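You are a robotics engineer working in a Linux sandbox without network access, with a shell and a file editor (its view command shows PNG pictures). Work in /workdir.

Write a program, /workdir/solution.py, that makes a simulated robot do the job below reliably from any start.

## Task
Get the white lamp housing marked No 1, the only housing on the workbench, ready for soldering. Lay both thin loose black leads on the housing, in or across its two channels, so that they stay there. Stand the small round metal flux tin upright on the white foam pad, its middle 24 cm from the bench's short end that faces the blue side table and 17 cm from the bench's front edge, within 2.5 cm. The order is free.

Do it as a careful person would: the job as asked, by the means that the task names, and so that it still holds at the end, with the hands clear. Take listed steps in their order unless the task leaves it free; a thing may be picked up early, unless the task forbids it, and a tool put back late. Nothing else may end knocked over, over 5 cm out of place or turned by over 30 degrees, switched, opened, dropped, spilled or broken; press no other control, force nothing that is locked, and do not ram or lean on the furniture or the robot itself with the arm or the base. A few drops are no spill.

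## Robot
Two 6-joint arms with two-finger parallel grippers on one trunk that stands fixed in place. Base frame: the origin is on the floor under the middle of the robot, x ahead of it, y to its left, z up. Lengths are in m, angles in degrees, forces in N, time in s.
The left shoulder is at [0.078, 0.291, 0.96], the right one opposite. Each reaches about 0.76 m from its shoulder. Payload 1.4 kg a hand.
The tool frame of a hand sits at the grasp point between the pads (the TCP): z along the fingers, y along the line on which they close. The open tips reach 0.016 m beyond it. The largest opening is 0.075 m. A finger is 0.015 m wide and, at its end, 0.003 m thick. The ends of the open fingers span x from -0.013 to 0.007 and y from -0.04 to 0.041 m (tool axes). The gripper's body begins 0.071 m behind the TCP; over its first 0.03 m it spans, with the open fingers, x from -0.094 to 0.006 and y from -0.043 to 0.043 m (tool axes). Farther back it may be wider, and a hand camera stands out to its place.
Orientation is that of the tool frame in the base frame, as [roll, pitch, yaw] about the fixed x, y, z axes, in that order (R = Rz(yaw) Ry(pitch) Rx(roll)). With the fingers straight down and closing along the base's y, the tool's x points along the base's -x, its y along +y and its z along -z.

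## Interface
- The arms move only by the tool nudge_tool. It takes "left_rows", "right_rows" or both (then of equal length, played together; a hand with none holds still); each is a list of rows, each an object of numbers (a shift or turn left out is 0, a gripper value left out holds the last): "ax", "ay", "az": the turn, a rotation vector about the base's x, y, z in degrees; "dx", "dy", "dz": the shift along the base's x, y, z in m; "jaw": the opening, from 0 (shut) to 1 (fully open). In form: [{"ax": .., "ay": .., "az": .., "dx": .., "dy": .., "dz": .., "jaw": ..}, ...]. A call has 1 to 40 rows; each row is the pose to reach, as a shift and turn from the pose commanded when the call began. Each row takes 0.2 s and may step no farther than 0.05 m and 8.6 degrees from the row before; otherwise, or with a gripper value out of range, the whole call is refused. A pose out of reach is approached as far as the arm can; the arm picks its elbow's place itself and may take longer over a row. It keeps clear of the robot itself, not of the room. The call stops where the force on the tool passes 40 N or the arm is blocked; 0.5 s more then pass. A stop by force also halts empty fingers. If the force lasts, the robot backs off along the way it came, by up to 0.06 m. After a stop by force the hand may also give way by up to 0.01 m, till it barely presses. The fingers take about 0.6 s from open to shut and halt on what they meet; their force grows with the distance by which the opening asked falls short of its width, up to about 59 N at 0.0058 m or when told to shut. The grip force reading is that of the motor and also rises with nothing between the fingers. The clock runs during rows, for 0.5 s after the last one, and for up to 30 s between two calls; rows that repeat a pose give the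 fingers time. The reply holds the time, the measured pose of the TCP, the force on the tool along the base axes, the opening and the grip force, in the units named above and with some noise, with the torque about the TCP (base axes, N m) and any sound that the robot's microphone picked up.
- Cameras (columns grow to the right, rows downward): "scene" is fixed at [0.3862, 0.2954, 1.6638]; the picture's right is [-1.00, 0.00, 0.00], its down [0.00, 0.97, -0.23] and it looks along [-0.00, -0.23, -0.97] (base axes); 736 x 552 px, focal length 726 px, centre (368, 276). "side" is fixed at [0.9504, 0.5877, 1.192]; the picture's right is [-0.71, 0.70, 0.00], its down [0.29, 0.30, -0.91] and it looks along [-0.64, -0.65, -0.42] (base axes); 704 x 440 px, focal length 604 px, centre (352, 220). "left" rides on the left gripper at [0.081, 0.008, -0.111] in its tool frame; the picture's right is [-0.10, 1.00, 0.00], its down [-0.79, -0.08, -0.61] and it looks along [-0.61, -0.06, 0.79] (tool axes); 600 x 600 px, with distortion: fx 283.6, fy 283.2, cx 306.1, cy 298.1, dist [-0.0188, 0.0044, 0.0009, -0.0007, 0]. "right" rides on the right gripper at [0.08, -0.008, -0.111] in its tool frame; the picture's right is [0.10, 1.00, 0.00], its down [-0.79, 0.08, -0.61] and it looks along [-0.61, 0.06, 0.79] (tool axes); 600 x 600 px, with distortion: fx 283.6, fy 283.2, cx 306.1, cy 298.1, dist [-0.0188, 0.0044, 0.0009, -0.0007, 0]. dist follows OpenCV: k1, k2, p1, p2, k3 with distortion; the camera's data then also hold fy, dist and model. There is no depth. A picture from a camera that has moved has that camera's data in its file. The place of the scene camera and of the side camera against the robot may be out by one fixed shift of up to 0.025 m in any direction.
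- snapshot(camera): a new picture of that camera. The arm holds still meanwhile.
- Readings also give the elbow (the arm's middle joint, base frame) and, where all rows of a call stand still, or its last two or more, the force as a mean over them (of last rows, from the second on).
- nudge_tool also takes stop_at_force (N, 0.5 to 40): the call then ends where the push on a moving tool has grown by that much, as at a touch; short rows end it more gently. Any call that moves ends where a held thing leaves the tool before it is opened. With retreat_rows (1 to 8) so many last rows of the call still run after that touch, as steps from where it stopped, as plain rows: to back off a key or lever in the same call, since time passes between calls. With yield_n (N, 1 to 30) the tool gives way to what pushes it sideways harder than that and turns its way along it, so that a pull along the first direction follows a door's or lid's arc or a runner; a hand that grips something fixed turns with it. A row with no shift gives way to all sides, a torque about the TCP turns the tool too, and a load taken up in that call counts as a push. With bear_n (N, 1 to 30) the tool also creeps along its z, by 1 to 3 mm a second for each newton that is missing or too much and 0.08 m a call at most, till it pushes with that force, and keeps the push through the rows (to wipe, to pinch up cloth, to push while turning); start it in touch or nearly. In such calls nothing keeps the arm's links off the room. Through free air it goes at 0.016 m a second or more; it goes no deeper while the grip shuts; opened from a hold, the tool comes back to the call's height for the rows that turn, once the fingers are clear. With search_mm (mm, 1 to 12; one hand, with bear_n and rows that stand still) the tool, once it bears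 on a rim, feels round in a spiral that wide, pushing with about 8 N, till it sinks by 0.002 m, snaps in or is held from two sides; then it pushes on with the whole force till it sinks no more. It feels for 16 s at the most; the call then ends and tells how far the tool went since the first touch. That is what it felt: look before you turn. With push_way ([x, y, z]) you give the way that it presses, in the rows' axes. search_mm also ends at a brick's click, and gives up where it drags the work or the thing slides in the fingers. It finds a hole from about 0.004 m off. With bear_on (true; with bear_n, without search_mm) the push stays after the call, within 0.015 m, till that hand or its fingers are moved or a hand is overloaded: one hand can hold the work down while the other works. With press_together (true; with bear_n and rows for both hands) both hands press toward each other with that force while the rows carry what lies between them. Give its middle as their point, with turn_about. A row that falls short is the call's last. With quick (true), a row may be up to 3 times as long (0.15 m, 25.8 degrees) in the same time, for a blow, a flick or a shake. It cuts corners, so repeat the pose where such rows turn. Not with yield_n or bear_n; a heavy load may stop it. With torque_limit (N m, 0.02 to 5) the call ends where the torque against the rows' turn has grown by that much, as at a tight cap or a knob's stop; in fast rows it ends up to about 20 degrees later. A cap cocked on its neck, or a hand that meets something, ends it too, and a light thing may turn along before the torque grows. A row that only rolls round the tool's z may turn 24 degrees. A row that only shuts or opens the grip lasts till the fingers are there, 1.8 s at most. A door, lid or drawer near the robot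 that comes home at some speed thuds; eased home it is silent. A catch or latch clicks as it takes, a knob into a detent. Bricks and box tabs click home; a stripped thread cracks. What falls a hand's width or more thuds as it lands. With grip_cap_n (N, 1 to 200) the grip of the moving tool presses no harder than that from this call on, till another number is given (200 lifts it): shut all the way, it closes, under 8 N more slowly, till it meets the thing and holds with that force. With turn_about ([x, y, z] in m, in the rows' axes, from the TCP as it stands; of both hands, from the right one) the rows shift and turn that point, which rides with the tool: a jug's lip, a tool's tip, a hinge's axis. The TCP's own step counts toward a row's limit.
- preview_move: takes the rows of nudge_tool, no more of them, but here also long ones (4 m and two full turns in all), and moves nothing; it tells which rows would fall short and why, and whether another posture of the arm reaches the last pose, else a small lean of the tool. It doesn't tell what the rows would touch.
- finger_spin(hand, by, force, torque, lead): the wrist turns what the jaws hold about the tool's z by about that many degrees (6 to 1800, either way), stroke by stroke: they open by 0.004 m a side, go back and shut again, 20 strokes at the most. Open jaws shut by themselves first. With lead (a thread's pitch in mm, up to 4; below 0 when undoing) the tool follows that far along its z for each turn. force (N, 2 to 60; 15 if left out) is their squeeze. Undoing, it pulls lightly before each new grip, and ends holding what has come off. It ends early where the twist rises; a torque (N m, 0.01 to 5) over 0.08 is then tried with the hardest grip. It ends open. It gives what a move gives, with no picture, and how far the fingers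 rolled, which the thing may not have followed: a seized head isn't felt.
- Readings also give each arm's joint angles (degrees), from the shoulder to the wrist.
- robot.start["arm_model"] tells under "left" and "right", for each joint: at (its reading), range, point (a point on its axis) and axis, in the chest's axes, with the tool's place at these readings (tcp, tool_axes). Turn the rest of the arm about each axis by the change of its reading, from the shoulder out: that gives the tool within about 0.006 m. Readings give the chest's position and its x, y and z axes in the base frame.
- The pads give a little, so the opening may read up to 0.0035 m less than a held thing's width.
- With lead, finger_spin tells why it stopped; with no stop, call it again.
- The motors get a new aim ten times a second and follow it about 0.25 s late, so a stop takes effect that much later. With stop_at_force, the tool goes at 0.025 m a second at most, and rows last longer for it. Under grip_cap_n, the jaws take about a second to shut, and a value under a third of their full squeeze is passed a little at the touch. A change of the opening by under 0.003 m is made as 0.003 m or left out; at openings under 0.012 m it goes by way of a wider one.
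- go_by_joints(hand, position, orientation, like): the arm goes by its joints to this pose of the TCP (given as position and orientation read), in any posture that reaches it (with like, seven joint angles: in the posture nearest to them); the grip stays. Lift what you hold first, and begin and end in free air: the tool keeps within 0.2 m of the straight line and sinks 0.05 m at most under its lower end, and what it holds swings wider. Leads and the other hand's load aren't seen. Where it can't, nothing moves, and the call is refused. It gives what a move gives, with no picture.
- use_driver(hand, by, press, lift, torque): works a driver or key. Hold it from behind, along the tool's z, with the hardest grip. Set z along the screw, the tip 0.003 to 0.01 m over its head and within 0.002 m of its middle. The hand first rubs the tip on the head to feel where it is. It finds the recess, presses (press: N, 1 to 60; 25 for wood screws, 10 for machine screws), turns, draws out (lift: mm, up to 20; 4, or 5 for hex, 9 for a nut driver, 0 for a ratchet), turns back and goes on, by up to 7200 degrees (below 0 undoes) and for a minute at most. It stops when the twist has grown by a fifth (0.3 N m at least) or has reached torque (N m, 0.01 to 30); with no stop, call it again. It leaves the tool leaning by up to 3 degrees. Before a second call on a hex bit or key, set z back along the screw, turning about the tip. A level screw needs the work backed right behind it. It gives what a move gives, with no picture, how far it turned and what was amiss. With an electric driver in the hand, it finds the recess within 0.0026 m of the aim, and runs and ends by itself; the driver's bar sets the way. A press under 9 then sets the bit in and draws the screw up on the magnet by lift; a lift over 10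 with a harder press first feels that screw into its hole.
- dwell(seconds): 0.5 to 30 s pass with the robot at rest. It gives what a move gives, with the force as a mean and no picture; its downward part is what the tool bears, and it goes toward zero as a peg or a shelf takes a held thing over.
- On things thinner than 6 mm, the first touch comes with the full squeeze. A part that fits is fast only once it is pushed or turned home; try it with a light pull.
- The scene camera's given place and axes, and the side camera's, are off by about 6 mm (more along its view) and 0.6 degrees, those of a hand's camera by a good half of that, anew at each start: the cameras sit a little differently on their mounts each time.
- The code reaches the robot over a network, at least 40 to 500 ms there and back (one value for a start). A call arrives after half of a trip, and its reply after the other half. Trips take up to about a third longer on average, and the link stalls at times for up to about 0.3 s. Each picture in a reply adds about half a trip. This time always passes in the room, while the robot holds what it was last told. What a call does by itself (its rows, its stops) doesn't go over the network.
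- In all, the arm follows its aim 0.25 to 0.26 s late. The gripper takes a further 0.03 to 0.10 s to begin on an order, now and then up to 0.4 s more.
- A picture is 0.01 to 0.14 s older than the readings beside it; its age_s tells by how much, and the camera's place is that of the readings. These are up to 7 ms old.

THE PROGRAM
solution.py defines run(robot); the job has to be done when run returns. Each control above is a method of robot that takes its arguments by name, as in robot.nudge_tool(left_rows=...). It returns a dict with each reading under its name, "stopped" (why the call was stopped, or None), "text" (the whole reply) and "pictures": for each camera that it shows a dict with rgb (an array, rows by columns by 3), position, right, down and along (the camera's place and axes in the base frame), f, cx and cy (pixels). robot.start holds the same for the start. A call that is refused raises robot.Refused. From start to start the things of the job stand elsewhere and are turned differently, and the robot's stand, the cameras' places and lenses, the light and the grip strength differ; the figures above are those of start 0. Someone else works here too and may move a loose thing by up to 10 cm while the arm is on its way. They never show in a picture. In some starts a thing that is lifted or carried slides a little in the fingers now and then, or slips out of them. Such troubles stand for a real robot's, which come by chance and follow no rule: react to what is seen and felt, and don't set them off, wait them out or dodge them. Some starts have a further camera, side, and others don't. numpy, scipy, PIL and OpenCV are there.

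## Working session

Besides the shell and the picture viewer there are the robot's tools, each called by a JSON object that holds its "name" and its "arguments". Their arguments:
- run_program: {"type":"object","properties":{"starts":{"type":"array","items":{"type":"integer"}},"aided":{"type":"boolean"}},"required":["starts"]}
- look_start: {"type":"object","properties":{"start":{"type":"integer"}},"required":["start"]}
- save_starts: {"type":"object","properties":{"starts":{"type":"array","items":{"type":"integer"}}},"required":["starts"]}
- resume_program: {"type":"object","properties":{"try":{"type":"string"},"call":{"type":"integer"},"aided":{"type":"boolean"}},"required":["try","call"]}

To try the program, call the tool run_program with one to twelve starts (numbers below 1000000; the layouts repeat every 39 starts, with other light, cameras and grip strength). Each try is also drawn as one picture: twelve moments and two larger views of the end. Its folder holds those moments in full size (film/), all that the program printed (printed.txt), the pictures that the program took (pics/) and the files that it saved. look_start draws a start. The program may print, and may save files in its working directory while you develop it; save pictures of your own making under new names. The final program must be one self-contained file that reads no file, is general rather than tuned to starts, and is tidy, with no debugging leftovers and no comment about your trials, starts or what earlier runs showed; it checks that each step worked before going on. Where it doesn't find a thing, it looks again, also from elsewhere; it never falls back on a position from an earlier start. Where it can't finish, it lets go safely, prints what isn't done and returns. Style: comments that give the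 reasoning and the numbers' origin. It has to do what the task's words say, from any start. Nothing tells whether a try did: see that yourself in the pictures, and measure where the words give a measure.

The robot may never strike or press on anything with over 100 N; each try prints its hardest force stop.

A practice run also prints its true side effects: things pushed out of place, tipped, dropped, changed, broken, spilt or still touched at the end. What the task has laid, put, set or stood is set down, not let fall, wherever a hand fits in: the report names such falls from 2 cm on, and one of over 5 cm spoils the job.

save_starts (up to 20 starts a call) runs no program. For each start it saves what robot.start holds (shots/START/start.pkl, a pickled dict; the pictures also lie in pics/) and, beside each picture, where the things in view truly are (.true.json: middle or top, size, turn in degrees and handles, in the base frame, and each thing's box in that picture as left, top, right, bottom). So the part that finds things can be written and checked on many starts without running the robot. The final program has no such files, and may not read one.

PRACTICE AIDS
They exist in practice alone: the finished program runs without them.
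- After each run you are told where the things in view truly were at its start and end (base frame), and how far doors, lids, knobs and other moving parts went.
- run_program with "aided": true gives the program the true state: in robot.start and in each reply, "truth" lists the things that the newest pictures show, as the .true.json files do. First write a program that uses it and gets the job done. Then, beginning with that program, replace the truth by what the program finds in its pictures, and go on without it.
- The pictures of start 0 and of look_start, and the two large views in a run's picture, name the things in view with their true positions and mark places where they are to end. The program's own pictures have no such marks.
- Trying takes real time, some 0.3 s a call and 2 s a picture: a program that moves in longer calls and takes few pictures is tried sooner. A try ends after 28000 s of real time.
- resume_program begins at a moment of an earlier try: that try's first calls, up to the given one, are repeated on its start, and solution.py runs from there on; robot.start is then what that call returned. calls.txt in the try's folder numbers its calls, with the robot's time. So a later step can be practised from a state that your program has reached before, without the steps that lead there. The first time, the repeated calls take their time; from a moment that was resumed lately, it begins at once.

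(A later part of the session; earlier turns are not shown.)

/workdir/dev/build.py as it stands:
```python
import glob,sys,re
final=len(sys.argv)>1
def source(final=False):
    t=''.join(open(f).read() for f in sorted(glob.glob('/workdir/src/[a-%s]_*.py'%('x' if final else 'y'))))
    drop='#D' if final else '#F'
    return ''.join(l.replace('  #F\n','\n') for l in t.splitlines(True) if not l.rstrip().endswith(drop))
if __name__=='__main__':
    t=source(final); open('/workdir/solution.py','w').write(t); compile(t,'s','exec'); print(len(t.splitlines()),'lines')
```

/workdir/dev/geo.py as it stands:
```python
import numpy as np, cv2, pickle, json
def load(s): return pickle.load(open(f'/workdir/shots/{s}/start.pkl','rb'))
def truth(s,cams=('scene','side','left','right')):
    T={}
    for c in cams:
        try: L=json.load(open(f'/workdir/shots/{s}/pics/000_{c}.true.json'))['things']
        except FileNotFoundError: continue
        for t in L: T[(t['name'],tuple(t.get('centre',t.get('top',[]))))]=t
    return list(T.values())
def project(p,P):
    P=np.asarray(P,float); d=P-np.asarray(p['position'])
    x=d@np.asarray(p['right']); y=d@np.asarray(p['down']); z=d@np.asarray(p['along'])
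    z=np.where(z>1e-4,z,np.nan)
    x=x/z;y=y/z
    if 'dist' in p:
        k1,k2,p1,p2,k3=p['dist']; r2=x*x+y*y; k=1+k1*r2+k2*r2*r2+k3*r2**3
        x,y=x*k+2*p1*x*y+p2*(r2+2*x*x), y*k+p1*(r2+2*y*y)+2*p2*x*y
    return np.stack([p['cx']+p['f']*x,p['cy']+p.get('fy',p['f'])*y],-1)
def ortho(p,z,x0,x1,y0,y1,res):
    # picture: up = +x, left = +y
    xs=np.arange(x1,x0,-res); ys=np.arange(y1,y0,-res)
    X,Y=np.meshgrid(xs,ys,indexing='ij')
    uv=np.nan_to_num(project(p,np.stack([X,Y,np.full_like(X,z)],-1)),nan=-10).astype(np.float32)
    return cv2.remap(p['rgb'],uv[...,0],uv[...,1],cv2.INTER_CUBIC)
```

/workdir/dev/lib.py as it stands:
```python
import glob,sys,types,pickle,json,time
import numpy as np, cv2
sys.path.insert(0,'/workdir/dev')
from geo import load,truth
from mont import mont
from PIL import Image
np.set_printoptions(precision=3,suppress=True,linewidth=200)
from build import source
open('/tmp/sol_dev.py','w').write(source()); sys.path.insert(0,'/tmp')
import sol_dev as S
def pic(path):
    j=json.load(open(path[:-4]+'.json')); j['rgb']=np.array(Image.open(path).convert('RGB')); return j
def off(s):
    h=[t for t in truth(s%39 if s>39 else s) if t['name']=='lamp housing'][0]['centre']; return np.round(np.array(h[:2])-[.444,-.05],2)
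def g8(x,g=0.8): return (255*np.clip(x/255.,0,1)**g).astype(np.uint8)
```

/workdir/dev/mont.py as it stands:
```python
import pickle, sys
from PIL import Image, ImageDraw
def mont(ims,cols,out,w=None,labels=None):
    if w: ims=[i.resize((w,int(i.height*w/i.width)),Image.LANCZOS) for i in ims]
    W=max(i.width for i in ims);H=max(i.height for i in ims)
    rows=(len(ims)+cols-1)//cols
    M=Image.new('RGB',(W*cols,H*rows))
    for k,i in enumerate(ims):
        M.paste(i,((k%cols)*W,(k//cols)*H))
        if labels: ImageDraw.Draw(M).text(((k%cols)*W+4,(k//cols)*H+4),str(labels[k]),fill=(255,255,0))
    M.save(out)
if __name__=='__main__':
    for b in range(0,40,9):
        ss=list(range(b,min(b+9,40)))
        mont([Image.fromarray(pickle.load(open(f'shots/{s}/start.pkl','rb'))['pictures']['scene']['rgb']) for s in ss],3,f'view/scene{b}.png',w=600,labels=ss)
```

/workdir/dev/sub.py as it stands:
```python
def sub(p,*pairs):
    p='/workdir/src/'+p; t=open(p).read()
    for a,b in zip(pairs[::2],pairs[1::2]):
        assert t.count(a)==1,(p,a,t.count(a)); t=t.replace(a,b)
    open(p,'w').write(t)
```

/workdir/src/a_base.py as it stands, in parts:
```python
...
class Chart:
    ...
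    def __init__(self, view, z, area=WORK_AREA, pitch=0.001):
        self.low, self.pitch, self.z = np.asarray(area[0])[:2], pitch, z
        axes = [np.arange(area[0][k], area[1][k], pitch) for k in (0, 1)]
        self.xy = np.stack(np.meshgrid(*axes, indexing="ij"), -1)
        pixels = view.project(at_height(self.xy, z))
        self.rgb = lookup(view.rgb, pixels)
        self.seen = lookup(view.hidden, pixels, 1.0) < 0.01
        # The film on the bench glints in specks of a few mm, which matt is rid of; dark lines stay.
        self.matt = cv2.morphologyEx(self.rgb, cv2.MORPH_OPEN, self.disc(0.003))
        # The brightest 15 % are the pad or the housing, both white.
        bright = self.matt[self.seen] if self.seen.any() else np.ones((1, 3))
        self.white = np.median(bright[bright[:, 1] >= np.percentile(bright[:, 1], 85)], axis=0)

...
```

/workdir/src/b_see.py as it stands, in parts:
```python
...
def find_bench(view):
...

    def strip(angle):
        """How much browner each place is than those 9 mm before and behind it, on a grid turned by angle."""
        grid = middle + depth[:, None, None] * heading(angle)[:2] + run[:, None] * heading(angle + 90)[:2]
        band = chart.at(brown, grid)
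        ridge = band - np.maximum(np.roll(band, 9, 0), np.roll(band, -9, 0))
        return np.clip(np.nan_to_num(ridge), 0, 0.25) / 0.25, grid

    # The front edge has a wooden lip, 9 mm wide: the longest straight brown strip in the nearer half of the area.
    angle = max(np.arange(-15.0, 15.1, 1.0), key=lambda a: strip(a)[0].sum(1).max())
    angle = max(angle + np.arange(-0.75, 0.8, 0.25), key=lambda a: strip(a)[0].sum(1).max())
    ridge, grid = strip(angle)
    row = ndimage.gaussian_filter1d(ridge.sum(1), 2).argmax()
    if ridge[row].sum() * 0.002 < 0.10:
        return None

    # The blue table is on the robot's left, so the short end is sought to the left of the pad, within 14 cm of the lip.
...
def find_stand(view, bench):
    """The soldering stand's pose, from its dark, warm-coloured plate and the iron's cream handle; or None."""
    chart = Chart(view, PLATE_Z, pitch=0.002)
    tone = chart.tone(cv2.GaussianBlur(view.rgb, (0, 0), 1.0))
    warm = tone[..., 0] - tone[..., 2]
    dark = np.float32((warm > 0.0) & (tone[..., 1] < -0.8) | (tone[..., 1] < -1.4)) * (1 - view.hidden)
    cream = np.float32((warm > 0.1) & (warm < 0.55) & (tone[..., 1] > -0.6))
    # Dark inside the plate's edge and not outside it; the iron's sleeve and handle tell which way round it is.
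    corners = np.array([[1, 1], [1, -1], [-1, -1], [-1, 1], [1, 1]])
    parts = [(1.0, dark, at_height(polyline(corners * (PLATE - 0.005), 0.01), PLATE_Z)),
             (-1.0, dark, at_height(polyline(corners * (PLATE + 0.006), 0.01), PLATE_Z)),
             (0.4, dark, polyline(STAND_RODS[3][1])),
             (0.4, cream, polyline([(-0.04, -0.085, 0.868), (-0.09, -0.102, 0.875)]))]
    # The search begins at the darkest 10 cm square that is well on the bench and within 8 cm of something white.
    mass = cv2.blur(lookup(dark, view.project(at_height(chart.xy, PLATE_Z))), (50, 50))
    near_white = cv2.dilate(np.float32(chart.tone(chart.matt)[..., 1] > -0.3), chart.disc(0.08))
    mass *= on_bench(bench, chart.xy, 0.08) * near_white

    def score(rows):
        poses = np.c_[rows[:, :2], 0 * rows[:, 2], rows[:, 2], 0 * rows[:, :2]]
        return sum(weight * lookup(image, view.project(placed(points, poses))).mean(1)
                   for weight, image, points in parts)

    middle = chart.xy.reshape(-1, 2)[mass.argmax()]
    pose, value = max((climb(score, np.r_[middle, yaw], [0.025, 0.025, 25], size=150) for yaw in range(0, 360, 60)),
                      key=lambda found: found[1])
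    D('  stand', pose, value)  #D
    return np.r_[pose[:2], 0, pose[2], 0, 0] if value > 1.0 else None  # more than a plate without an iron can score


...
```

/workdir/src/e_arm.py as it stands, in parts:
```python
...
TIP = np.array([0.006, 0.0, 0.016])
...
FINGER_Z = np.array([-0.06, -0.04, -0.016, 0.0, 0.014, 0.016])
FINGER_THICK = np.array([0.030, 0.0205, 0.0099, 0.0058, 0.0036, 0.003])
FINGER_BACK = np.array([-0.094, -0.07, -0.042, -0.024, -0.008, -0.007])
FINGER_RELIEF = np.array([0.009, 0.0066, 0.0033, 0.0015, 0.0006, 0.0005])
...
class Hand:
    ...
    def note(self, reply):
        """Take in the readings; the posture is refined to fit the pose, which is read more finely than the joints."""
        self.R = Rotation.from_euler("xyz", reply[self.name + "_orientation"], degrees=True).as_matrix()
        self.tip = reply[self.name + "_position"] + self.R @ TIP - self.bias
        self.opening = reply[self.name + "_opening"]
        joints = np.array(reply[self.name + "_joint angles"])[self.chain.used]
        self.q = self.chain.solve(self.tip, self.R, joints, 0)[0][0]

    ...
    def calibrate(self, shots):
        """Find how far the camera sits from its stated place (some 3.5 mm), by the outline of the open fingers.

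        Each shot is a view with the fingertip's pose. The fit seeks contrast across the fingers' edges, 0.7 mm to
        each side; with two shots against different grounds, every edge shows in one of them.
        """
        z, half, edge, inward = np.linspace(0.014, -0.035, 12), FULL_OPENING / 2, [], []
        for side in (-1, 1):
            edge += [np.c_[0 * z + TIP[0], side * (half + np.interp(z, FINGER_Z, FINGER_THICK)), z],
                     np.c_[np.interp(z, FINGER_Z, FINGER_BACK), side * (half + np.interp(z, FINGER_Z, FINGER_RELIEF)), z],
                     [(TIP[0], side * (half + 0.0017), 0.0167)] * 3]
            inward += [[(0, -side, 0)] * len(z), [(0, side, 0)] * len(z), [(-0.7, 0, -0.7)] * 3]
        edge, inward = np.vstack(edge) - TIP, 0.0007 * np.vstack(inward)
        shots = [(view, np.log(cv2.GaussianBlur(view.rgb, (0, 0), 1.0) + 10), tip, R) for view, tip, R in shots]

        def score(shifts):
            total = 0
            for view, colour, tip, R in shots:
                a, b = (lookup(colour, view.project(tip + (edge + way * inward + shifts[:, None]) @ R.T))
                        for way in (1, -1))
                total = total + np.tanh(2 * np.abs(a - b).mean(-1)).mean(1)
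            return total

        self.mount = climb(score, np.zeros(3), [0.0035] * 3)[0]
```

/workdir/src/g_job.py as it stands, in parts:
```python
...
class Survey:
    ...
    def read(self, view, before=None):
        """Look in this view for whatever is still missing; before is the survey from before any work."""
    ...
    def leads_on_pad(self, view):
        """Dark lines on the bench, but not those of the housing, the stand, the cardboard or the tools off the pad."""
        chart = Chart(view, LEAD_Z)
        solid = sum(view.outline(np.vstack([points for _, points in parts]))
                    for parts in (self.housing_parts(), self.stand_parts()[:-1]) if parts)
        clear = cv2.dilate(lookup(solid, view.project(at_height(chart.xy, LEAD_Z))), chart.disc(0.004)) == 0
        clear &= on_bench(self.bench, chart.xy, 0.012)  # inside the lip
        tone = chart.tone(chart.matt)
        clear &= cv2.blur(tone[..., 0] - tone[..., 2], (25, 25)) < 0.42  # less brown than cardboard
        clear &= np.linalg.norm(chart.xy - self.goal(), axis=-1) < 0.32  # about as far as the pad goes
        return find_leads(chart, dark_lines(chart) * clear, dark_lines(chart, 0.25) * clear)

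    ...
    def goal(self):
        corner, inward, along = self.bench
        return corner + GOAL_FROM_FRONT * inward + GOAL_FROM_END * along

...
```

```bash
        """A traced line at its true heights: on the pad, the plate or the housing, or sloping down from that."""
        top = raised(view, line, LAID_Z)
        over, chart = within(self.housing, FLANGE, top, -0.002), self.top_chart(view)
        height = LEAD_Z + (PLATE_Z - PAD_Z) * self.on_plate(raised(view, line, PLATE_Z))
        if over.sum() > 2 and chart.at(dark_lines(chart, 0.25), top[None, over]).mean() > 0.4:
            height = np.maximum(height, LAID_Z - 0.5 * cKDTree(top[over]).query(top)[0])  # the housing's height in 0.1
        return raised(view, line, height)

    def spans(self, line):
        """Whether a lead reaches past the middles of both channels, with its own middle well on the housing."""
        across = (line - self.housing[:3]) @ heading(self.housing[3] + 90)
        crossing = line[np.abs(across).argmin()]
        short, long = sorted((-across.min(), across.max()))
        return short > 0.025 and long - short < 0.07 and within(self.housing, FLANGE, crossing, -0.014)

    def on_plate(self, xy, margin=0.0):
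        return np.zeros(xy.shape[:-1], bool) if self.stand is None else within(self.stand, PLATE, xy, margin)

    def rim_height(self, xy):
        return (PLATE_Z if self.on_plate(xy) else PAD_Z) + TIN_HEIGHT

    def goal(self):
        corner, inward, along = self.bench
        return corner + GOAL_FROM_FRONT * inward + GOAL_FROM_END * along

    def tin_stands(self):
        return bool(self.bench) and self.tin is not None and np.linalg.norm(self.tin[:2] - self.goal()) < GOAL_SLACK

    def housing_parts(self):
        body = box(np.r_[-FLANGE, BENCH_Z - HOUSING_Z], np.r_[FLANGE, 0.0], 0.006)
        return [] if self.housing is None else [(0.0, placed(body, self.housing[None])[0])]

    def stand_parts(self):
        parts = [(0.0, box(np.r_[-PLATE, BENCH_Z], np.r_[PLATE, PLATE_Z], 0.006))]
        parts += [(radius, polyline(rod)) for radius, rod in STAND_RODS]
        return [] if self.stand is None else [(radius, placed(points, self.stand[None])[0]) for radius, points in parts]

    def obstacles(self, but=None):
        """All that has been found, but for the thing that is to be moved."""
        parts = [(0.003, self.cable)] + self.housing_parts() + self.stand_parts()
        if self.tin is not None and self.tin is not but:
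            parts.append((0.0, tin_points(self.tin)))
        return Obstacles(parts + [(0.004, line) for line in self.loose + self.laid if line is not but])

    def snags(self, but):
        """Points of all that may lie over a lead on the bench: the cable, the flange and the other lead."""
        flange = placed(box(np.r_[-FLANGE - 0.005, 0.0], np.r_[FLANGE + 0.005, 0.0], 0.006), self.housing[None])[0]
        return np.vstack([self.cable, flange] + [line for line in self.loose + self.laid if line is not but])

    def spots(self):
        """Places on the pad round the tin's goal, at the height of its rim, the nearest first."""
        steps = np.arange(-0.15, 0.151, 0.03)
        grid = options(steps, steps, [0.0]).T
        spots = at_height(self.goal(), PAD_Z + TIN_HEIGHT) + grid[np.argsort(np.linalg.norm(grid, axis=1))]
        return spots[on_bench(self.bench, spots, 0.08)]  # half a lead from the edges


class Job:
    """The steps of the work. seen is the newest survey, first the first one, and shift the fixed cameras' error."""

    def __init__(self, robot):
        self.robot = robot
        self.hands = Hand(robot, "left"), Hand(robot, "right")
        self.shift = np.zeros(3)
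        self.seen, self.first = Survey(), None

    def park(self):
        for hand in self.hands:
            if not hand.parked():
                travel(hand, hand.rest, self.seen.obstacles())

    def fixed_view(self, camera):
        return View(self.robot.snapshot(camera=camera)["pictures"][camera], self.shift)

    def views(self):
        """The bench as the scene camera sees it, and then from elsewhere for as long as more is asked for."""
        self.park()
        if not D.blind:  #D
         yield self.fixed_view("scene")  #D
        yield self.fixed_view("scene")  #F
        if "side" in self.robot.start["pictures"]:
            yield self.fixed_view("side")
        # Each hand looks over its half from 20 cm above the bench, which clears all on it; shut fingers hide least.
        for hand, y in zip(self.hands, (0.17, -0.08)):
            for lean in (0.0, 25.0):
                go(hand, np.array([0.42, y, BENCH_Z + 0.20]), attitude(0.0, lean), self.seen.obstacles(), jaw=0.01)
                yield hand.view()
            self.park()
        if not D.blind:  #D
         yield self.fixed_view("scene")  #D
        yield self.fixed_view("scene")  #F

    def survey(self):
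        """Find everything anew; only the bench is taken to have stayed where it was."""
        seen = Survey(self.seen.bench)
        for view in self.views():
            seen.read(view, self.first)
            D('survey missing', seen.missing()) if seen.missing() else 0  #D
            if not seen.missing():
                break
        self.seen, self.first = seen, self.first or seen
        self.park()
        D('survey housing', seen.housing, 'tin', seen.tin, 'goal', seen.bench and seen.goal(), 'loose', [l.mean(0) for l in seen.loose], 'laid', [l.mean(0) for l in seen.laid])  #D

    def housing_offset(self, hand):
        """How far from its surveyed place a hand above the housing finds it, or None.

        The housing is level, so the tilt in which it appears is the hand's own, and is turned out about the tip.
        """
        pose = sight_housing(hand.view(), self.seen.housing)
        if pose is None:
            return None
        level = Rotation.from_euler("xy", pose[4:], degrees=True).as_matrix()
        return hand.tip + (pose[:3] - hand.tip) @ level - self.seen.housing[:3]

    def calibrate(self):
        """Tie each hand's camera to its fingers, and the scene camera, which may be 25 mm out, to the left arm."""
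        shots = [(View(self.robot.start["pictures"][hand.name]), hand.tip, hand.R) for hand in self.hands]
        self.park()
        for hand, shot in zip(self.hands, shots):
            hand.calibrate([shot, (hand.view(), hand.tip, hand.R)])
            D('mount', hand.name, hand.mount)  #D
        hand = self.hands[0]
        for _ in range(3):
            pose = find_housing(self.fixed_view("scene"))
            if pose is None:
                continue
            # The housing's size in the picture gives the camera's height; the hand's look at it gives the rest.
            self.shift[2] += HOUSING_Z - pose[2]
            self.seen.housing = np.r_[pose[:2], HOUSING_Z, pose[3:]]
            reach = pose[:2] - hand.chain.points[0, :2]
            lean = np.interp(np.linalg.norm(reach), [0.43, 0.60], [15, 40])  # farther out, leaning spares the elbow
            go(hand, at_height(pose, HOUSING_Z + 0.09), attitude(bearing(reach) + 20, lean), self.seen.obstacles(),
               jaw=0.01)
            offset = self.housing_offset(hand)
            self.park()
            # The offset is the cameras' only if nobody has moved the housing meanwhile.
            again = find_housing(self.fixed_view("scene"))
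            if offset is not None and again is not None and np.linalg.norm((again - pose)[:2]) < 0.008:
                self.shift[:2] += offset[:2]
                hand.correct(0.7 * offset[2] * UP)  # a height from one picture is rough, so it isn't trusted in full
                D('shift', self.shift, 'seen', offset + self.seen.housing[:3])  #D
                return

    def choose_lead(self):
        """The hand, lead and grasp to go on with. The lead nearer the housing goes first, to clear the other's way."""
        def doubt(line):
            """Of more lines than there are leads, the short ones and those pinched in vain are the likely fakes."""
            failures = sum(cKDTree(line).query(tip)[0] < 0.012 for hand in self.hands for tip, _ in hand.tried)
            return 0.025 * failures - np.linalg.norm(line[-1] - line[0])

        plans = filter(None, (lead_plan(self.hands, line, self.seen) for line in sorted(self.seen.loose, key=doubt)))
        best = min(itertools.islice(plans, 2 - len(self.seen.laid)), default=None,
                   key=lambda plan: plan[0] + 25 * np.linalg.norm(plan[3] - self.seen.housing[:3]))
        if best is None:
            raise Setback("no hand can get at a lead")
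        D('lead plan', best[0], best[1].name, best[3], D.yl(best[4]), best[5])  #D
        return best[1:]

    def pick_lead(self, hand, line, tip, R, opening, end):
        """Pinch a lead, lift it above the housing's level and check where along it the fingers are."""
        obstacles, surveyed = self.seen.obstacles(line), (line, tip)
        go(hand, tip + 0.065 * UP, R, obstacles, jaw=opening)
        # Two looks on the way down: a wide one that has to find the lead, and a close one that may refine it.
        top = placed(box(np.r_[-FLANGE, -0.002], np.r_[FLANGE, 0.0], 0.1), self.seen.housing[None])[0]
        for aside, lengthwise, height in ((0.04, 0.03, 0.024), (0.012, 0.01, 0.013)):
            view = hand.view()
            if line[:, 2].max() < HOUSING_Z:
                view.hidden += view.outline(top)  # its gaskets look like leads
            shift = track_lead(view, line, tip + (LEAD_Z - PAD_Z) * UP, aside, lengthwise)
            D.draw(view, 'trk')  #D
            if shift is not None:
                tip, line, top = tip + shift, line + shift, top + shift
            elif aside > 0.02:
                raise Setback("the lead isn't where it was")
            hand.move(tip + height * UP, R, pace=0.012)
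        # The lead is thinner than the arm's error in height, so the fingertips go down till they meet the ground.
        hand.touch_down(tip[2] - 0.02)
        hand.pinch("a lead", held_lead(R, end), R)
        # Just off the pad, it slides out from under the cable without taking that along.
        way = way_out(hand, *surveyed, R, self.seen)
        hand.move(hand.tip + 0.014 * UP, pace=0.01)
        if way.any():
            hand.move(hand.tip + way, pace=0.008)
        hand.move(at_height(hand.tip, max(hand.tip[2], HOUSING_Z + 0.04)))
        # Without a sight of its end, the planned hold is trusted only if the survey saw the whole lead.
        view = hand.view()
        found = held_end(view, hand.tip, end)
        D.draw(view, 'end')  #D
        D('  held end', 0 if found is None else np.linalg.norm(found - hand.tip), found is not None, 'planned', np.linalg.norm(end))  #D
        if found is not None:
            end = found - hand.tip
            hand.load = held_lead(R, end)
        elif abs(np.linalg.norm(line[-1] - line[0]) - LEAD_LENGTH) > 0.022:
            raise Setback("it isn't clear where the lead is held")
        if not 0.025 < np.linalg.norm(end) < 0.09:  # else the fingers would miss the housing's top
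            raise Setback("the lead is held too near its end")

    def lay_lead(self):
        """Take one lead to the housing and let go of it once it rests there."""
        hand, line, tip, R, opening, end = self.choose_lead()
        hand.tried.append((tip, R))
        self.pick_lead(hand, line, tip, R, opening, end)
        obstacles = self.seen.obstacles(line)
        cost, tip, R = lead_place(hand, R, hand.load, self.seen.housing, self.seen.laid, obstacles)
        D('place plan', cost, tip, D.yl(R))  #D
        if cost > 5 + 1.5 * len(hand.tried):  # a new pinch is better than a poor lay, but less so with each failure
            raise Setback("the lead can't be laid well as it is held")
        D.drop(hand, 'lead', tip + 0.04 * UP, R, obstacles)  #D
        go(hand, tip + 0.04 * UP, R, obstacles)
        offset = self.housing_offset(hand)
        D('  offset', offset)  #D
        if offset is None or np.linalg.norm(offset) > 0.025:  # more than an arm is out
            raise Setback("the housing isn't where it was")
        hand.move(tip + offset + 0.015 * UP, R, pace=0.012)
        if not hand.touch_down(tip[2] + offset[2] - 0.02):
            raise Setback("the lead didn't come to rest on the housing")
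        hand.release(0.016)  # clear of this lead, and short of the other
        hand.tried.pop()

    def choose_pinch(self, obstacles):
        """Straight to the goal if a hand can; otherwise to a free spot at least 4 cm nearer, for the other hand."""
        rim, goal = self.seen.tin, at_height(self.seen.goal(), PAD_Z + TIN_HEIGHT)
        spots = self.seen.spots()
        room = obstacles.tree.query(at_height(spots, PAD_Z + 0.01))[0] - TIN_RADIUS
        nearer = np.linalg.norm(spots - goal, axis=1) < np.linalg.norm(rim - goal) - 0.04
        for choices in ([goal], spots[nearer & (room > 0.025)]):
            plans = [(*tin_plan(hand, rim, choices, obstacles), hand) for hand in self.hands]
            best = min(plans, key=lambda plan: plan[0])
            if np.isfinite(best[0]):
                D('tin plan', best[0], best[5].name, best[1], D.yl(best[2]), best[3], D.yl(best[4]))  #D
                return best[1:]
        raise Setback("no hand can get at the tin")

    def move_tin(self):
        """Take the tin to its goal, or toward it, and let go of it once it stands."""
        rim = self.seen.tin
        obstacles = self.seen.obstacles(rim)
        side, R, spot, turned, hand = self.choose_pinch(obstacles)
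        back, tip = -np.cross(R[:, 1], UP), wall_point(rim, R, side)
        hand.tried.append((tip, R))
        # The hand comes from above the stand's bracket and a little from behind, and looks at three heights. Each look
        # narrows the search; one that is all but level with the rim shows too little to fit.
        go(hand, tip + 0.115 * UP + 0.02 * back, R, obstacles, jaw=PINCH_OPENING)
        pose = None
        for spread, standoff in ((0.012, 0.06 * UP + 0.01 * back), (0.005, 0.024 * UP), (0.003, 0.0)):
            view = hand.view()
            if pose is None:
                pose, value = sight_tin(view, rim)
            elif (eye := seen_from(view, pose))[2] > 0.1 * np.linalg.norm(eye):
                pose, value = fit_tin(view, pose, [spread] * 3 + [0, 3, 3])
            D('  tin fit', pose, value)  #D
            if value < 0.55 or np.linalg.norm(pose[:3] - rim) > 4 * spread:  # over half of its edges have to show
                raise Setback("the tin isn't where it was")
            rim, tip = pose[:3], placed(wall_point(np.zeros(3), R, side)[None], pose[None])[0, 0]
            hand.move(tip + standoff, R, pace=0.01)
        D('  at depth', hand.tip - tip)  #D
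        D.peek(hand)  #D
        # The offset between this hand and the survey holds for the goal too.
        obstacles.shift = rim - self.seen.tin
        end = wall_point(spot + obstacles.shift, turned, side)
        hand.pinch("the tin's wall", (tin_points(rim) - tip) @ R, R)
        # Up till it clears the cable, then back as well, out from under the bracket.
        hand.move(hand.tip + 0.018 * UP, pace=0.008)
        hand.move(hand.tip + 0.014 * UP + 0.018 * back, pace=0.008)
        D.peek(hand)  #D
        D.drop(hand, 'tin', end + 0.025 * UP, turned, obstacles)  #D
        go(hand, end + 0.025 * UP, turned, obstacles, in_lane=True)
        if not hand.touch_down(end[2] - 0.025):
            raise Setback("the tin didn't come to rest on the pad")
        hand.release(PINCH_OPENING)
        hand.tried.pop()

    def withdraw(self, hand):
        """Set down what the hand holds on a free part of the pad, or else where it is; let go and come up."""
        if hand.load is not None:
            obstacles = self.seen.obstacles()
            place = refuge(hand, self.seen.spots(), obstacles)
            if place:
                with contextlib.suppress(Setback):
                    go(hand, place[0] + 0.025 * UP, place[1], obstacles)
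            with contextlib.suppress(Setback):
                hand.touch_down(PAD_Z - 0.02)
        if not hand.parked():
            hand.load = None
            for _ in range(2):
                with contextlib.suppress(Setback):
                    hand.release(max(hand.opening, PINCH_OPENING))
                    return

    def attempt(self, step):
        """Run a step and tell whether it came to its end; after a setback the hands are left empty and clear."""
        try:
            step()
            return True
        except Setback as why:
            print("Setback:", why)
            D('SETBACK', why)  #D
            for hand in self.hands:
                self.withdraw(hand)
            return False

    def work(self):
        """Survey and move one thing, till a survey shows nothing more that can be done."""
        self.attempt(self.calibrate)
        # Two leads and the tin's two stages, with room for several setbacks each; None is a survey that broke off.
        tries = {self.lay_lead: 9, self.move_tin: 7, None: 3}
        while True:
            surveyed, seen = self.attempt(self.survey), self.seen
            if not surveyed:
                step = None
            elif seen.loose and tries[self.lay_lead]:
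                step = self.lay_lead
            elif seen.stand is not None and seen.tin is not None and not seen.tin_stands():
                step = self.move_tin
            else:
                break
            if not tries[step]:
                break
            tries[step] -= 1
            if step:
                self.attempt(step)
        self.attempt(self.park)
        self.report()

    def report(self):
        seen = self.seen
        undone = [f"{name} wasn't found" for name in seen.missing()]
        if len(seen.laid) < 2:
            undone.append(f"{len(seen.laid)} of the 2 leads are seen on the housing")
        if not seen.tin_stands():
            undone.append("the tin isn't seen at its place on the pad")
        if undone:
            print("Not done:", "; ".join(undone))
        else:
            print("Done: both leads lie on the housing and the tin stands at its place.")


def run(robot):
    robot = D.begin(robot)  #D
    Job(robot).work()
E
cat > dev/astdiff.py <<'E'
# usage: astdiff.py OLDDIR : code differences between the final builds of OLDDIR and src, comments aside
import ast,glob,sys,difflib
def units(d):
    t=''.join(open(f).read() for f in sorted(glob.glob(f'/workdir/{d}/[a-x]_*.py')))
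    t=''.join(l.replace('  #F\n','\n') for l in t.splitlines(True) if not l.rstrip().endswith('#D'))
    m=ast.parse(t)
    for n in ast.walk(m):
        if isinstance(n,(ast.Module,ast.FunctionDef,ast.ClassDef)) and ast.get_docstring(n) is not None: n.body=n.body[1:] or [ast.Pass()]
    u={}
    for n in m.body:
        if isinstance(n,ast.ClassDef):
            for k in n.body: u[n.name+'.'+getattr(k,'name','')]=ast.unparse(k)
        else: u[getattr(n,'name',None) or ast.unparse(n).split(' = ')[0]]=ast.unparse(n)
    return u
a,b=units(sys.argv[1]),units('src')
for k in list(a)+[k for k in b if k not in a]:
    if a.get(k)!=b.get(k):
        print('==',k)
        for l in difflib.unified_diff(a.get(k,'').splitlines(),b.get(k,'').splitlines(),n=0,lineterm=''):
            if l[:2] not in('--','++','@@'): print('  ',l[0],l[1:].strip()[:170])
E
python3 dev/astdiff.py src_v6; python3 dev/build.py final; awk 'length>120{print FILENAME": "FNR": "length}' solution.py
```

```text
== LEAD_Z
   - LEAD_Z = 0.766
   + LEAD_Z = PAD_Z + 0.004
== find_cable
   - def find_cable(view, area=WORK_AREA):
   - chart = Chart(view, LEAD_Z, area, 0.002)
   + def find_cable(view):
   + chart = Chart(view, LEAD_Z, pitch=0.002)
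== trace
   - options = np.stack([np.zeros_like(total), np.roll(total, 1) - 0.25, total, np.roll(total, -1) - 0.25])
   - choices.append(options.argmax(0))
   - total = row + options.max(0)
   + ways = np.stack([np.zeros_like(total), np.roll(total, 1) - 0.25, total, np.roll(total, -1) - 0.25])
   + choices.append(ways.argmax(0))
   + total = row + ways.max(0)
== find_stand
   - mass *= on_bench(bench, chart.xy, 0.08) * cv2.dilate(np.float32(chart.tone(chart.matt)[..., 1] > -0.3), chart.disc(0.08))
   + near_white = cv2.dilate(np.float32(chart.tone(chart.matt)[..., 1] > -0.3), chart.disc(0.08))
   + mass *= on_bench(bench, chart.xy, 0.08) * near_white
== find_tin
   - ring = [np.clip(chart.at(pale, chart.xy + 0.018 * way) - chart.at(dark, chart.xy + 0.031 * way), -0.1, 0.3) / 0.3 for way in heading(np.arange(0, 360, 22.5))[:, :2]]
   - promise = np.mean(ring, axis=0) * np.sqrt(np.maximum(flux, 0))
   + ring = [chart.at(pale, chart.xy + 0.018 * way) - chart.at(dark, chart.xy + TIN_RADIUS * way) for way in heading(np.arange(0, 360, 22.5))[:, :2]]
   + promise = np.mean(np.clip(ring, -0.1, 0.3) / 0.3, axis=0) * np.sqrt(np.maximum(flux, 0))
   - value, rim = max(found, key=lambda f: f[0], default=(0, None))
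   + value, rim = max(found, key=lambda fit: fit[0], default=(0, None))
== sight_tin
   - found.append(fit_tin(view, np.r_[place + 0.005 * UP * tilt.any(), 0, tilt[:2]], [0.008] * 3 + [0, 3, 3], True))
   + guess = np.r_[place + 0.005 * UP * tilt.any(), 0, tilt[:2]]
   + found.append(fit_tin(view, guess, [0.008] * 3 + [0, 3, 3], wary=True))
== Hand.__init__
   - side = np.sign(self.chain.points[0, 1])
   - self.rest = self.chain.solve(self.chain.points[0] + [0.16, 0.24 * side, 0.08], attitude(52.0 * side, 0.0))[0][0]
   + shoulder = self.chain.points[0]
   + side = np.sign(shoulder[1])
   + self.rest = self.chain.solve(shoulder + [0.16, 0.24 * side, 0.08], attitude(52.0 * side, 0.0))[0][0]
== Hand.note
   - self.q = self.chain.solve(self.tip, self.R, np.array(reply[self.name + '_joint angles'])[self.chain.used], 0)[0][0]
   + joints = np.array(reply[self.name + '_joint angles'])[self.chain.used]
   + self.q = self.chain.solve(self.tip, self.R, joints, 0)[0][0]
== Hand.send
   - rows = [dict(zip(('dx', 'dy', 'dz', 'ax', 'ay', 'az'), move)) for move in moves.tolist()]
   - if jaw is not None:
   - rows = [dict(row, jaw=jaw / FULL_OPENING) for row in rows]
   - self.aim, before = (part[-1], self.aim)
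   - try:
   - self.play(rows)
   - except self.robot.Refused as why:
   - self.aim = before
   - raise Setback(f'a move was refused: {why}')
   + self.play([dict(zip(('dx', 'dy', 'dz', 'ax', 'ay', 'az'), move)) for move in moves.tolist()], part[-1], jaw)
== Hand.play
   - def play(self, rows):
   - reply = self.robot.nudge_tool(**{self.name + '_rows': rows})
   + def play(self, rows, aim, jaw=None):
   + if jaw is not None:
   + rows = [dict(row, jaw=min(jaw / FULL_OPENING, 1.0)) for row in rows]
   + try:
   + reply = self.robot.nudge_tool(**{self.name + '_rows': rows})
   + except self.robot.Refused as why:
   + raise Setback(f'a move was refused: {why}') from why
   - if reply['stopped']:
   - self.aim = self.q
   + self.aim = self.q if reply['stopped'] else aim
== Hand.follow
   - aims, lead = ([], self.aim - self.q)
   + aims, ahead = ([], self.aim - self.q)
   - lead = np.where(np.abs(step) > 0.04, JOINT_LAG * np.sign(step), lead)
   - aims.append(q + lead)
   + ahead = np.where(np.abs(step) > 0.04, JOINT_LAG * np.sign(step), ahead)
   + aims.append(q + ahead)
== Hand.grip
   - self.play([{'jaw': opening / FULL_OPENING}])
   + self.play([{}], self.aim, opening)
== Hand.ease
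   - def ease(self):
   - self.send(self.q[None])
== Hand.view
   - view = View(self.robot.snapshot(camera=self.name)['pictures'][self.name], -self.R @ self.mount - self.bias, 3.0)
   - finger = finger_points(self.opening)
   + picture = self.robot.snapshot(camera=self.name)['pictures'][self.name]
   + view, finger = (View(picture, -self.R @ self.mount - self.bias, 3.0), finger_points(self.opening))
== Survey.read_leads
   - chart = self.top_chart(view)
   - band = within(self.housing, np.array([GASKET[0] - (0.005 if view is self.view else 0.017), 0.09]), chart.xy)
   - lines = find_leads(chart, dark_lines(chart) * band, dark_lines(chart, 0.25) * band, self.housing[3] + np.arange(35, 146, 5), 0.6)
   - upper, lower = ([line for line in lines if within(self.housing, FLANGE, line.mean(0), -0.012)], [])
   - chart = Chart(view, LEAD_Z)
   - floor = at_height(chart.xy, LEAD_Z)
   - if before and before.housing is not None and np.allclose(view.position, before.view.position):
   - fresh = new_lines(chart, Chart(before.view, LEAD_Z)) * on_bench(self.bench, chart.xy, -0.06)
   - then, now = (within(pose, FLANGE, raised(view, floor, HOUSING_Z), 0.004) for pose in (before.housing, self.housing))
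   - if (then != now).sum() > 250:
   - fresh = np.where(then | now, fresh.clip(max=0.3), fresh)
   - lower += find_leads(chart, fresh, fresh, cover=0.6, shortest=0.05)
   - solid = sum((view.outline(np.vstack([points for _, points in parts])) for parts in (self.housing_parts(), self.stand_parts()[:-1]) if parts))
   - clear = (cv2.dilate(lookup(solid, view.project(floor)), chart.disc(0.004)) == 0) & on_bench(self.bench, chart.xy, 0.012)
   - tone = chart.tone(chart.matt)
   - clear &= cv2.blur(tone[..., 0] - tone[..., 2], (25, 25)) < 0.42
   - clear &= np.linalg.norm(chart.xy - self.goal(), axis=-1) < 0.32
   - lower += find_leads(chart, dark_lines(chart) * clear, dark_lines(chart, 0.25) * clear)
   - leads = []
   + upper, leads = (self.leads_on_housing(view), [])
   + lower = self.leads_come_since(view, before) + self.leads_on_pad(view)
   - seen = view.project(line)
   - if all((np.percentile(cKDTree(view.project(other)).query(seen)[0], 40) > 3 for other in leads)):
   + pixels = view.project(line)
   + if all((np.percentile(cKDTree(view.project(other)).query(pixels)[0], 40) > 3 for other in leads)):
== Survey.spans
   - middle = line[np.abs(across).argmin()]
   + crossing = line[np.abs(across).argmin()]
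   - return short > 0.025 and long - short < 0.07 and within(self.housing, FLANGE, middle, -0.014)
   + return short > 0.025 and long - short < 0.07 and within(self.housing, FLANGE, crossing, -0.014)
== pinch
   - def pinch(hand, what, load, R):
   - hand.grip(0.0)
   - if not HELD[0] < hand.opening < HELD[1]:
   - raise Setback(f"the fingers didn't close on {what}")
   - hand.load, hand.grasp = (load, R)
== release
   - def release(hand, opening):
   - hand.ease()
   - hand.load = None
   - hand.grip(opening)
   - hand.move(hand.tip + 0.045 * UP, pace=0.012)
== Job.views
   - go(hand, np.array([0.42, y, 0.96]), attitude(0.0, lean), self.seen.obstacles(), jaw=0.01)
   + go(hand, np.array([0.42, y, BENCH_Z + 0.2]), attitude(0.0, lean), self.seen.obstacles(), jaw=0.01)
== Job.calibrate
   - R = attitude(bearing(reach) + 20, np.interp(np.linalg.norm(reach), [0.43, 0.6], [15, 40]))
   - go(hand, at_height(pose, HOUSING_Z + 0.09), R, self.seen.obstacles(), jaw=0.01)
   + lean = np.interp(np.linalg.norm(reach), [0.43, 0.6], [15, 40])
   + go(hand, at_height(pose, HOUSING_Z + 0.09), attitude(bearing(reach) + 20, lean), self.seen.obstacles(), jaw=0.01)
== Job.pick_lead
   - pinch(hand, 'a lead', held_lead(R, end), R)
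   + hand.pinch('a lead', held_lead(R, end), R)
== Job.lay_lead
   - release(hand, 0.016)
   + hand.release(0.016)
== Job.choose_pinch
   - best = min(((*tin_plan(hand, rim, choices, obstacles), hand) for hand in self.hands), key=lambda plan: plan[0])
   + plans = [(*tin_plan(hand, rim, choices, obstacles), hand) for hand in self.hands]
   + best = min(plans, key=lambda plan: plan[0])
== Job.move_tin
   - pinch(hand, "the tin's wall", (tin_points(rim) - tip) @ R, R)
   + hand.pinch("the tin's wall", (tin_points(rim) - tip) @ R, R)
   - release(hand, PINCH_OPENING)
   + hand.release(PINCH_OPENING)
== Job.withdraw
   - return release(hand, max(hand.opening, PINCH_OPENING))
   + hand.release(max(hand.opening, PINCH_OPENING))
   + return
== Job.work
   - elif seen.stand is not None and seen.tin is not None and (not seen.tin_stands()) and tries[self.move_tin]:
   + elif seen.stand is not None and seen.tin is not None and (not seen.tin_stands()):
== Job.report
   - print('Not done: ' + '; '.join(undone) if undone else 'Done: both leads lie on the housing and the tin stands at its place.')
   + if undone:
   + print('Not done:', '; '.join(undone))
   + else:
   + print('Done: both leads lie on the housing and the tin stands at its place.')
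== Hand.pinch
   + def pinch(self, what, load, R):
   + self.grip(0.0)
   + if not HELD[0] < self.opening < HELD[1]:
   + raise Setback(f"the fingers didn't close on {what}")
   + self.load, self.grasp = (load, R)
== Hand.release
   + def release(self, opening):
   + self.send(self.q[None])
   + self.load = None
   + self.grip(opening)
   + self.move(self.tip + 0.045 * UP, pace=0.012)
== Survey.leads_on_housing
   + def leads_on_housing(self, view):
   + chart = self.top_chart(view)
   + band = within(self.housing, np.array([GASKET[0] - (0.005 if view is self.view else 0.017), 0.09]), chart.xy)
   + lines = find_leads(chart, dark_lines(chart) * band, dark_lines(chart, 0.25) * band, self.housing[3] + np.arange(35, 146, 5), 0.6)
   + return [line for line in lines if within(self.housing, FLANGE, line.mean(0), -0.012)]
== Survey.leads_come_since
   + def leads_come_since(self, view, before):
   + if not (before and before.housing is not None and np.allclose(view.position, before.view.position)):
   + return []
   + chart = Chart(view, LEAD_Z)
   + fresh = new_lines(chart, Chart(before.view, LEAD_Z)) * on_bench(self.bench, chart.xy, -0.06)
   + top = raised(view, at_height(chart.xy, LEAD_Z), HOUSING_Z)
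   + then, now = (within(pose, FLANGE, top, 0.004) for pose in (before.housing, self.housing))
   + if (then != now).sum() > 250:
   + fresh = np.where(then | now, fresh.clip(max=0.3), fresh)
   + return find_leads(chart, fresh, fresh, cover=0.6, shortest=0.05)
== Survey.leads_on_pad
   + def leads_on_pad(self, view):
   + chart = Chart(view, LEAD_Z)
   + solid = sum((view.outline(np.vstack([points for _, points in parts])) for parts in (self.housing_parts(), self.stand_parts()[:-1]) if parts))
   + clear = cv2.dilate(lookup(solid, view.project(at_height(chart.xy, LEAD_Z))), chart.disc(0.004)) == 0
   + clear &= on_bench(self.bench, chart.xy, 0.012)
   + tone = chart.tone(chart.matt)
   + clear &= cv2.blur(tone[..., 0] - tone[..., 2], (25, 25)) < 0.42
   + clear &= np.linalg.norm(chart.xy - self.goal(), axis=-1) < 0.32
   + return find_leads(chart, dark_lines(chart) * clear, dark_lines(chart, 0.25) * clear)
1543 lines
solution.py: 769: 121
solution.py: 861: 122
```

```bash
cd /workdir/dev; cat sub.py; python3 - <<'E'
from lib import *
for t in truth(0): print({k:v for k,v in t.items() if k in('name','centre','top','size','yaw','turn')})
E
sed -n '769p;861p' ../solution.py
```

```text
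def sub(p,*pairs):
    p='/workdir/src/'+p; t=open(p).read()
    for a,b in zip(pairs[::2],pairs[1::2]):
        assert t.count(a)==1,(p,a,t.count(a)); t=t.replace(a,b)
    open(p,'w').write(t)
{'name': 'connector lead', 'centre': [0.565, 0.125, 0.767], 'size': [0.125, 0.057, 0.016], 'yaw': 47.0}
{'name': 'lamp housing', 'centre': [0.444, -0.05, 0.786], 'size': [0.154, 0.1, 0.049], 'yaw': -88.0}
{'name': 'connector lead', 'centre': [0.558, 0.222, 0.764], 'size': [0.148, 0.022, 0.006], 'yaw': -4.0}
{'name': 'flux tin', 'centre': [0.582, -0.109, 0.783], 'size': [0.065, 0.065, 0.023], 'yaw': -70.0}
{'name': 'white foam pad', 'top': [0.56, 0.21, 0.762], 'size': [0.3, 0.15], 'yaw': -90.0}
{'name': 'led strip', 'centre': [0.443, -0.23, 0.761], 'size': [0.112, 0.015, 0.002], 'yaw': -90.0}
{'name': 'led strip', 'centre': [0.492, -0.196, 0.761], 'size': [0.112, 0.015, 0.002], 'yaw': 87.0}
{'name': 'led strip', 'centre': [0.478, -0.222, 0.762], 'size': [0.112, 0.015, 0.002], 'yaw': -91.0}
{'name': 'led strip', 'centre': [0.487, -0.217, 0.766], 'size': [0.112, 0.015, 0.002], 'yaw': -90.0}
{'name': 'led strip', 'centre': [0.452, -0.26, 0.763], 'size': [0.112, 0.015, 0.002], 'yaw': 94.0}
{'name': 'led strip', 'centre': [0.461, -0.261, 0.764], 'size': [0.112, 0.015, 0.002], 'yaw': -88.0}
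{'name': 'led strip', 'centre': [0.478, -0.248, 0.766], 'size': [0.112, 0.015, 0.002], 'yaw': -90.0}
{'name': 'led strip', 'centre': [0.503, -0.221, 0.763], 'size': [0.112, 0.015, 0.002], 'yaw': 89.0}
{'name': 'led strip', 'centre': [0.516, -0.219, 0.761], 'size': [0.112, 0.015, 0.002], 'yaw': -90.0}
{'name': 'led strip', 'centre': [0.526, -0.216, 0.763], 'size': [0.112, 0.015, 0.002], 'yaw': -92.0}
{'name': 'led strip', 'centre': [0.518, -0.231, 0.765], 'size': [0.112, 0.015, 0.002], 'yaw': 106.0}
        """Make one call that ends at the posture aim, and check that it wasn't stopped and that a load is still held."""
                     np.c_[np.interp(z, FINGER_Z, FINGER_BACK), side * (half + np.interp(z, FINGER_Z, FINGER_RELIEF)), z],
```

```bash
cd /workdir/dev; python3 - <<'E'
from sub import sub
sub('e_arm.py','''"""Make one call that ends at the posture aim, and check that it wasn't stopped and that a load is still held."""''',
'''"""Make one call that ends at the posture aim; check that it wasn't stopped and that a load is still held."""''',
'''        for side in (-1, 1):
            edge += [np.c_[0 * z + TIP[0], side * (half + np.interp(z, FINGER_Z, FINGER_THICK)), z],
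                     np.c_[np.interp(z, FINGER_Z, FINGER_BACK), side * (half + np.interp(z, FINGER_Z, FINGER_RELIEF)), z],
                     [(TIP[0], side * (half + 0.0017), 0.0167)] * 3]
''','''        thick, back, relief = (np.interp(z, FINGER_Z, taper) for taper in (FINGER_THICK, FINGER_BACK, FINGER_RELIEF))
        for side in (-1, 1):  # each finger's outer edge, its inner edge and its end
            edge += [np.c_[0 * z + TIP[0], side * (half + thick), z], np.c_[back, side * (half + relief), z],
                     [(TIP[0], side * (half + 0.0017), 0.0167)] * 3]
''',
'''"""Take in the readings; the posture is refined to fit the pose, which is read more finely than the joints."""''',
'''"""Take in the readings. The arm model is only good to 6 mm, so the posture is fitted to the pose read."""''')
sub('a_base.py','# The film on the bench glints in specks of a few mm, which matt is rid of; dark lines stay.','# Bench and pad glint in specks of a few mm, which matt is rid of; dark lines stay.')
sub('b_see.py','has a wooden lip','has a brown lip','# more than a plate without an iron can score','# more than the plate alone can score')
sub('g_job.py','''        clear &= np.linalg.norm(chart.xy - self.goal(), axis=-1) < 0.32  # about as far as the pad goes
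''','''        # The pad reaches some 22 cm from the tin's goal, and someone may move a lead 10 cm farther.
        clear &= np.linalg.norm(chart.xy - self.goal(), axis=-1) < 0.32
''')
E
python3 build.py final; awk 'length>120{print FILENAME": "FNR": "length}' ../solution.py; python3 build.py; tail -3 ../solution.py; python3 resurvey.py '026_start24[12],023_start22[67]'
```

```text
1544 lines
1629 lines
                return call
        return Proxy()
D=Debug()
023_start226 0+2(142,z0)(132,z0) 1+1(132,z0) 2+0 2+0 4.0s
023_start227 0+2(142,z0)(128,z0) 1+1(128,z0) 2+0 2+0 2+0 2+0 4.1s
026_start241 0+2(143,z0)(126,z0) 0+2(143,z0)(117,z49) 1+1(143,z0) 1+1(143,z0) 2+0 2+0 2.5s
026_start242 0+2(141,z0)(128,z0) 0+2(87,z49)(141,z0) 0+2(141,z0)(132,z0) 1+1(128,z0) 1+1(128,z0) 2+0 2+0 2+0 2.6s
```

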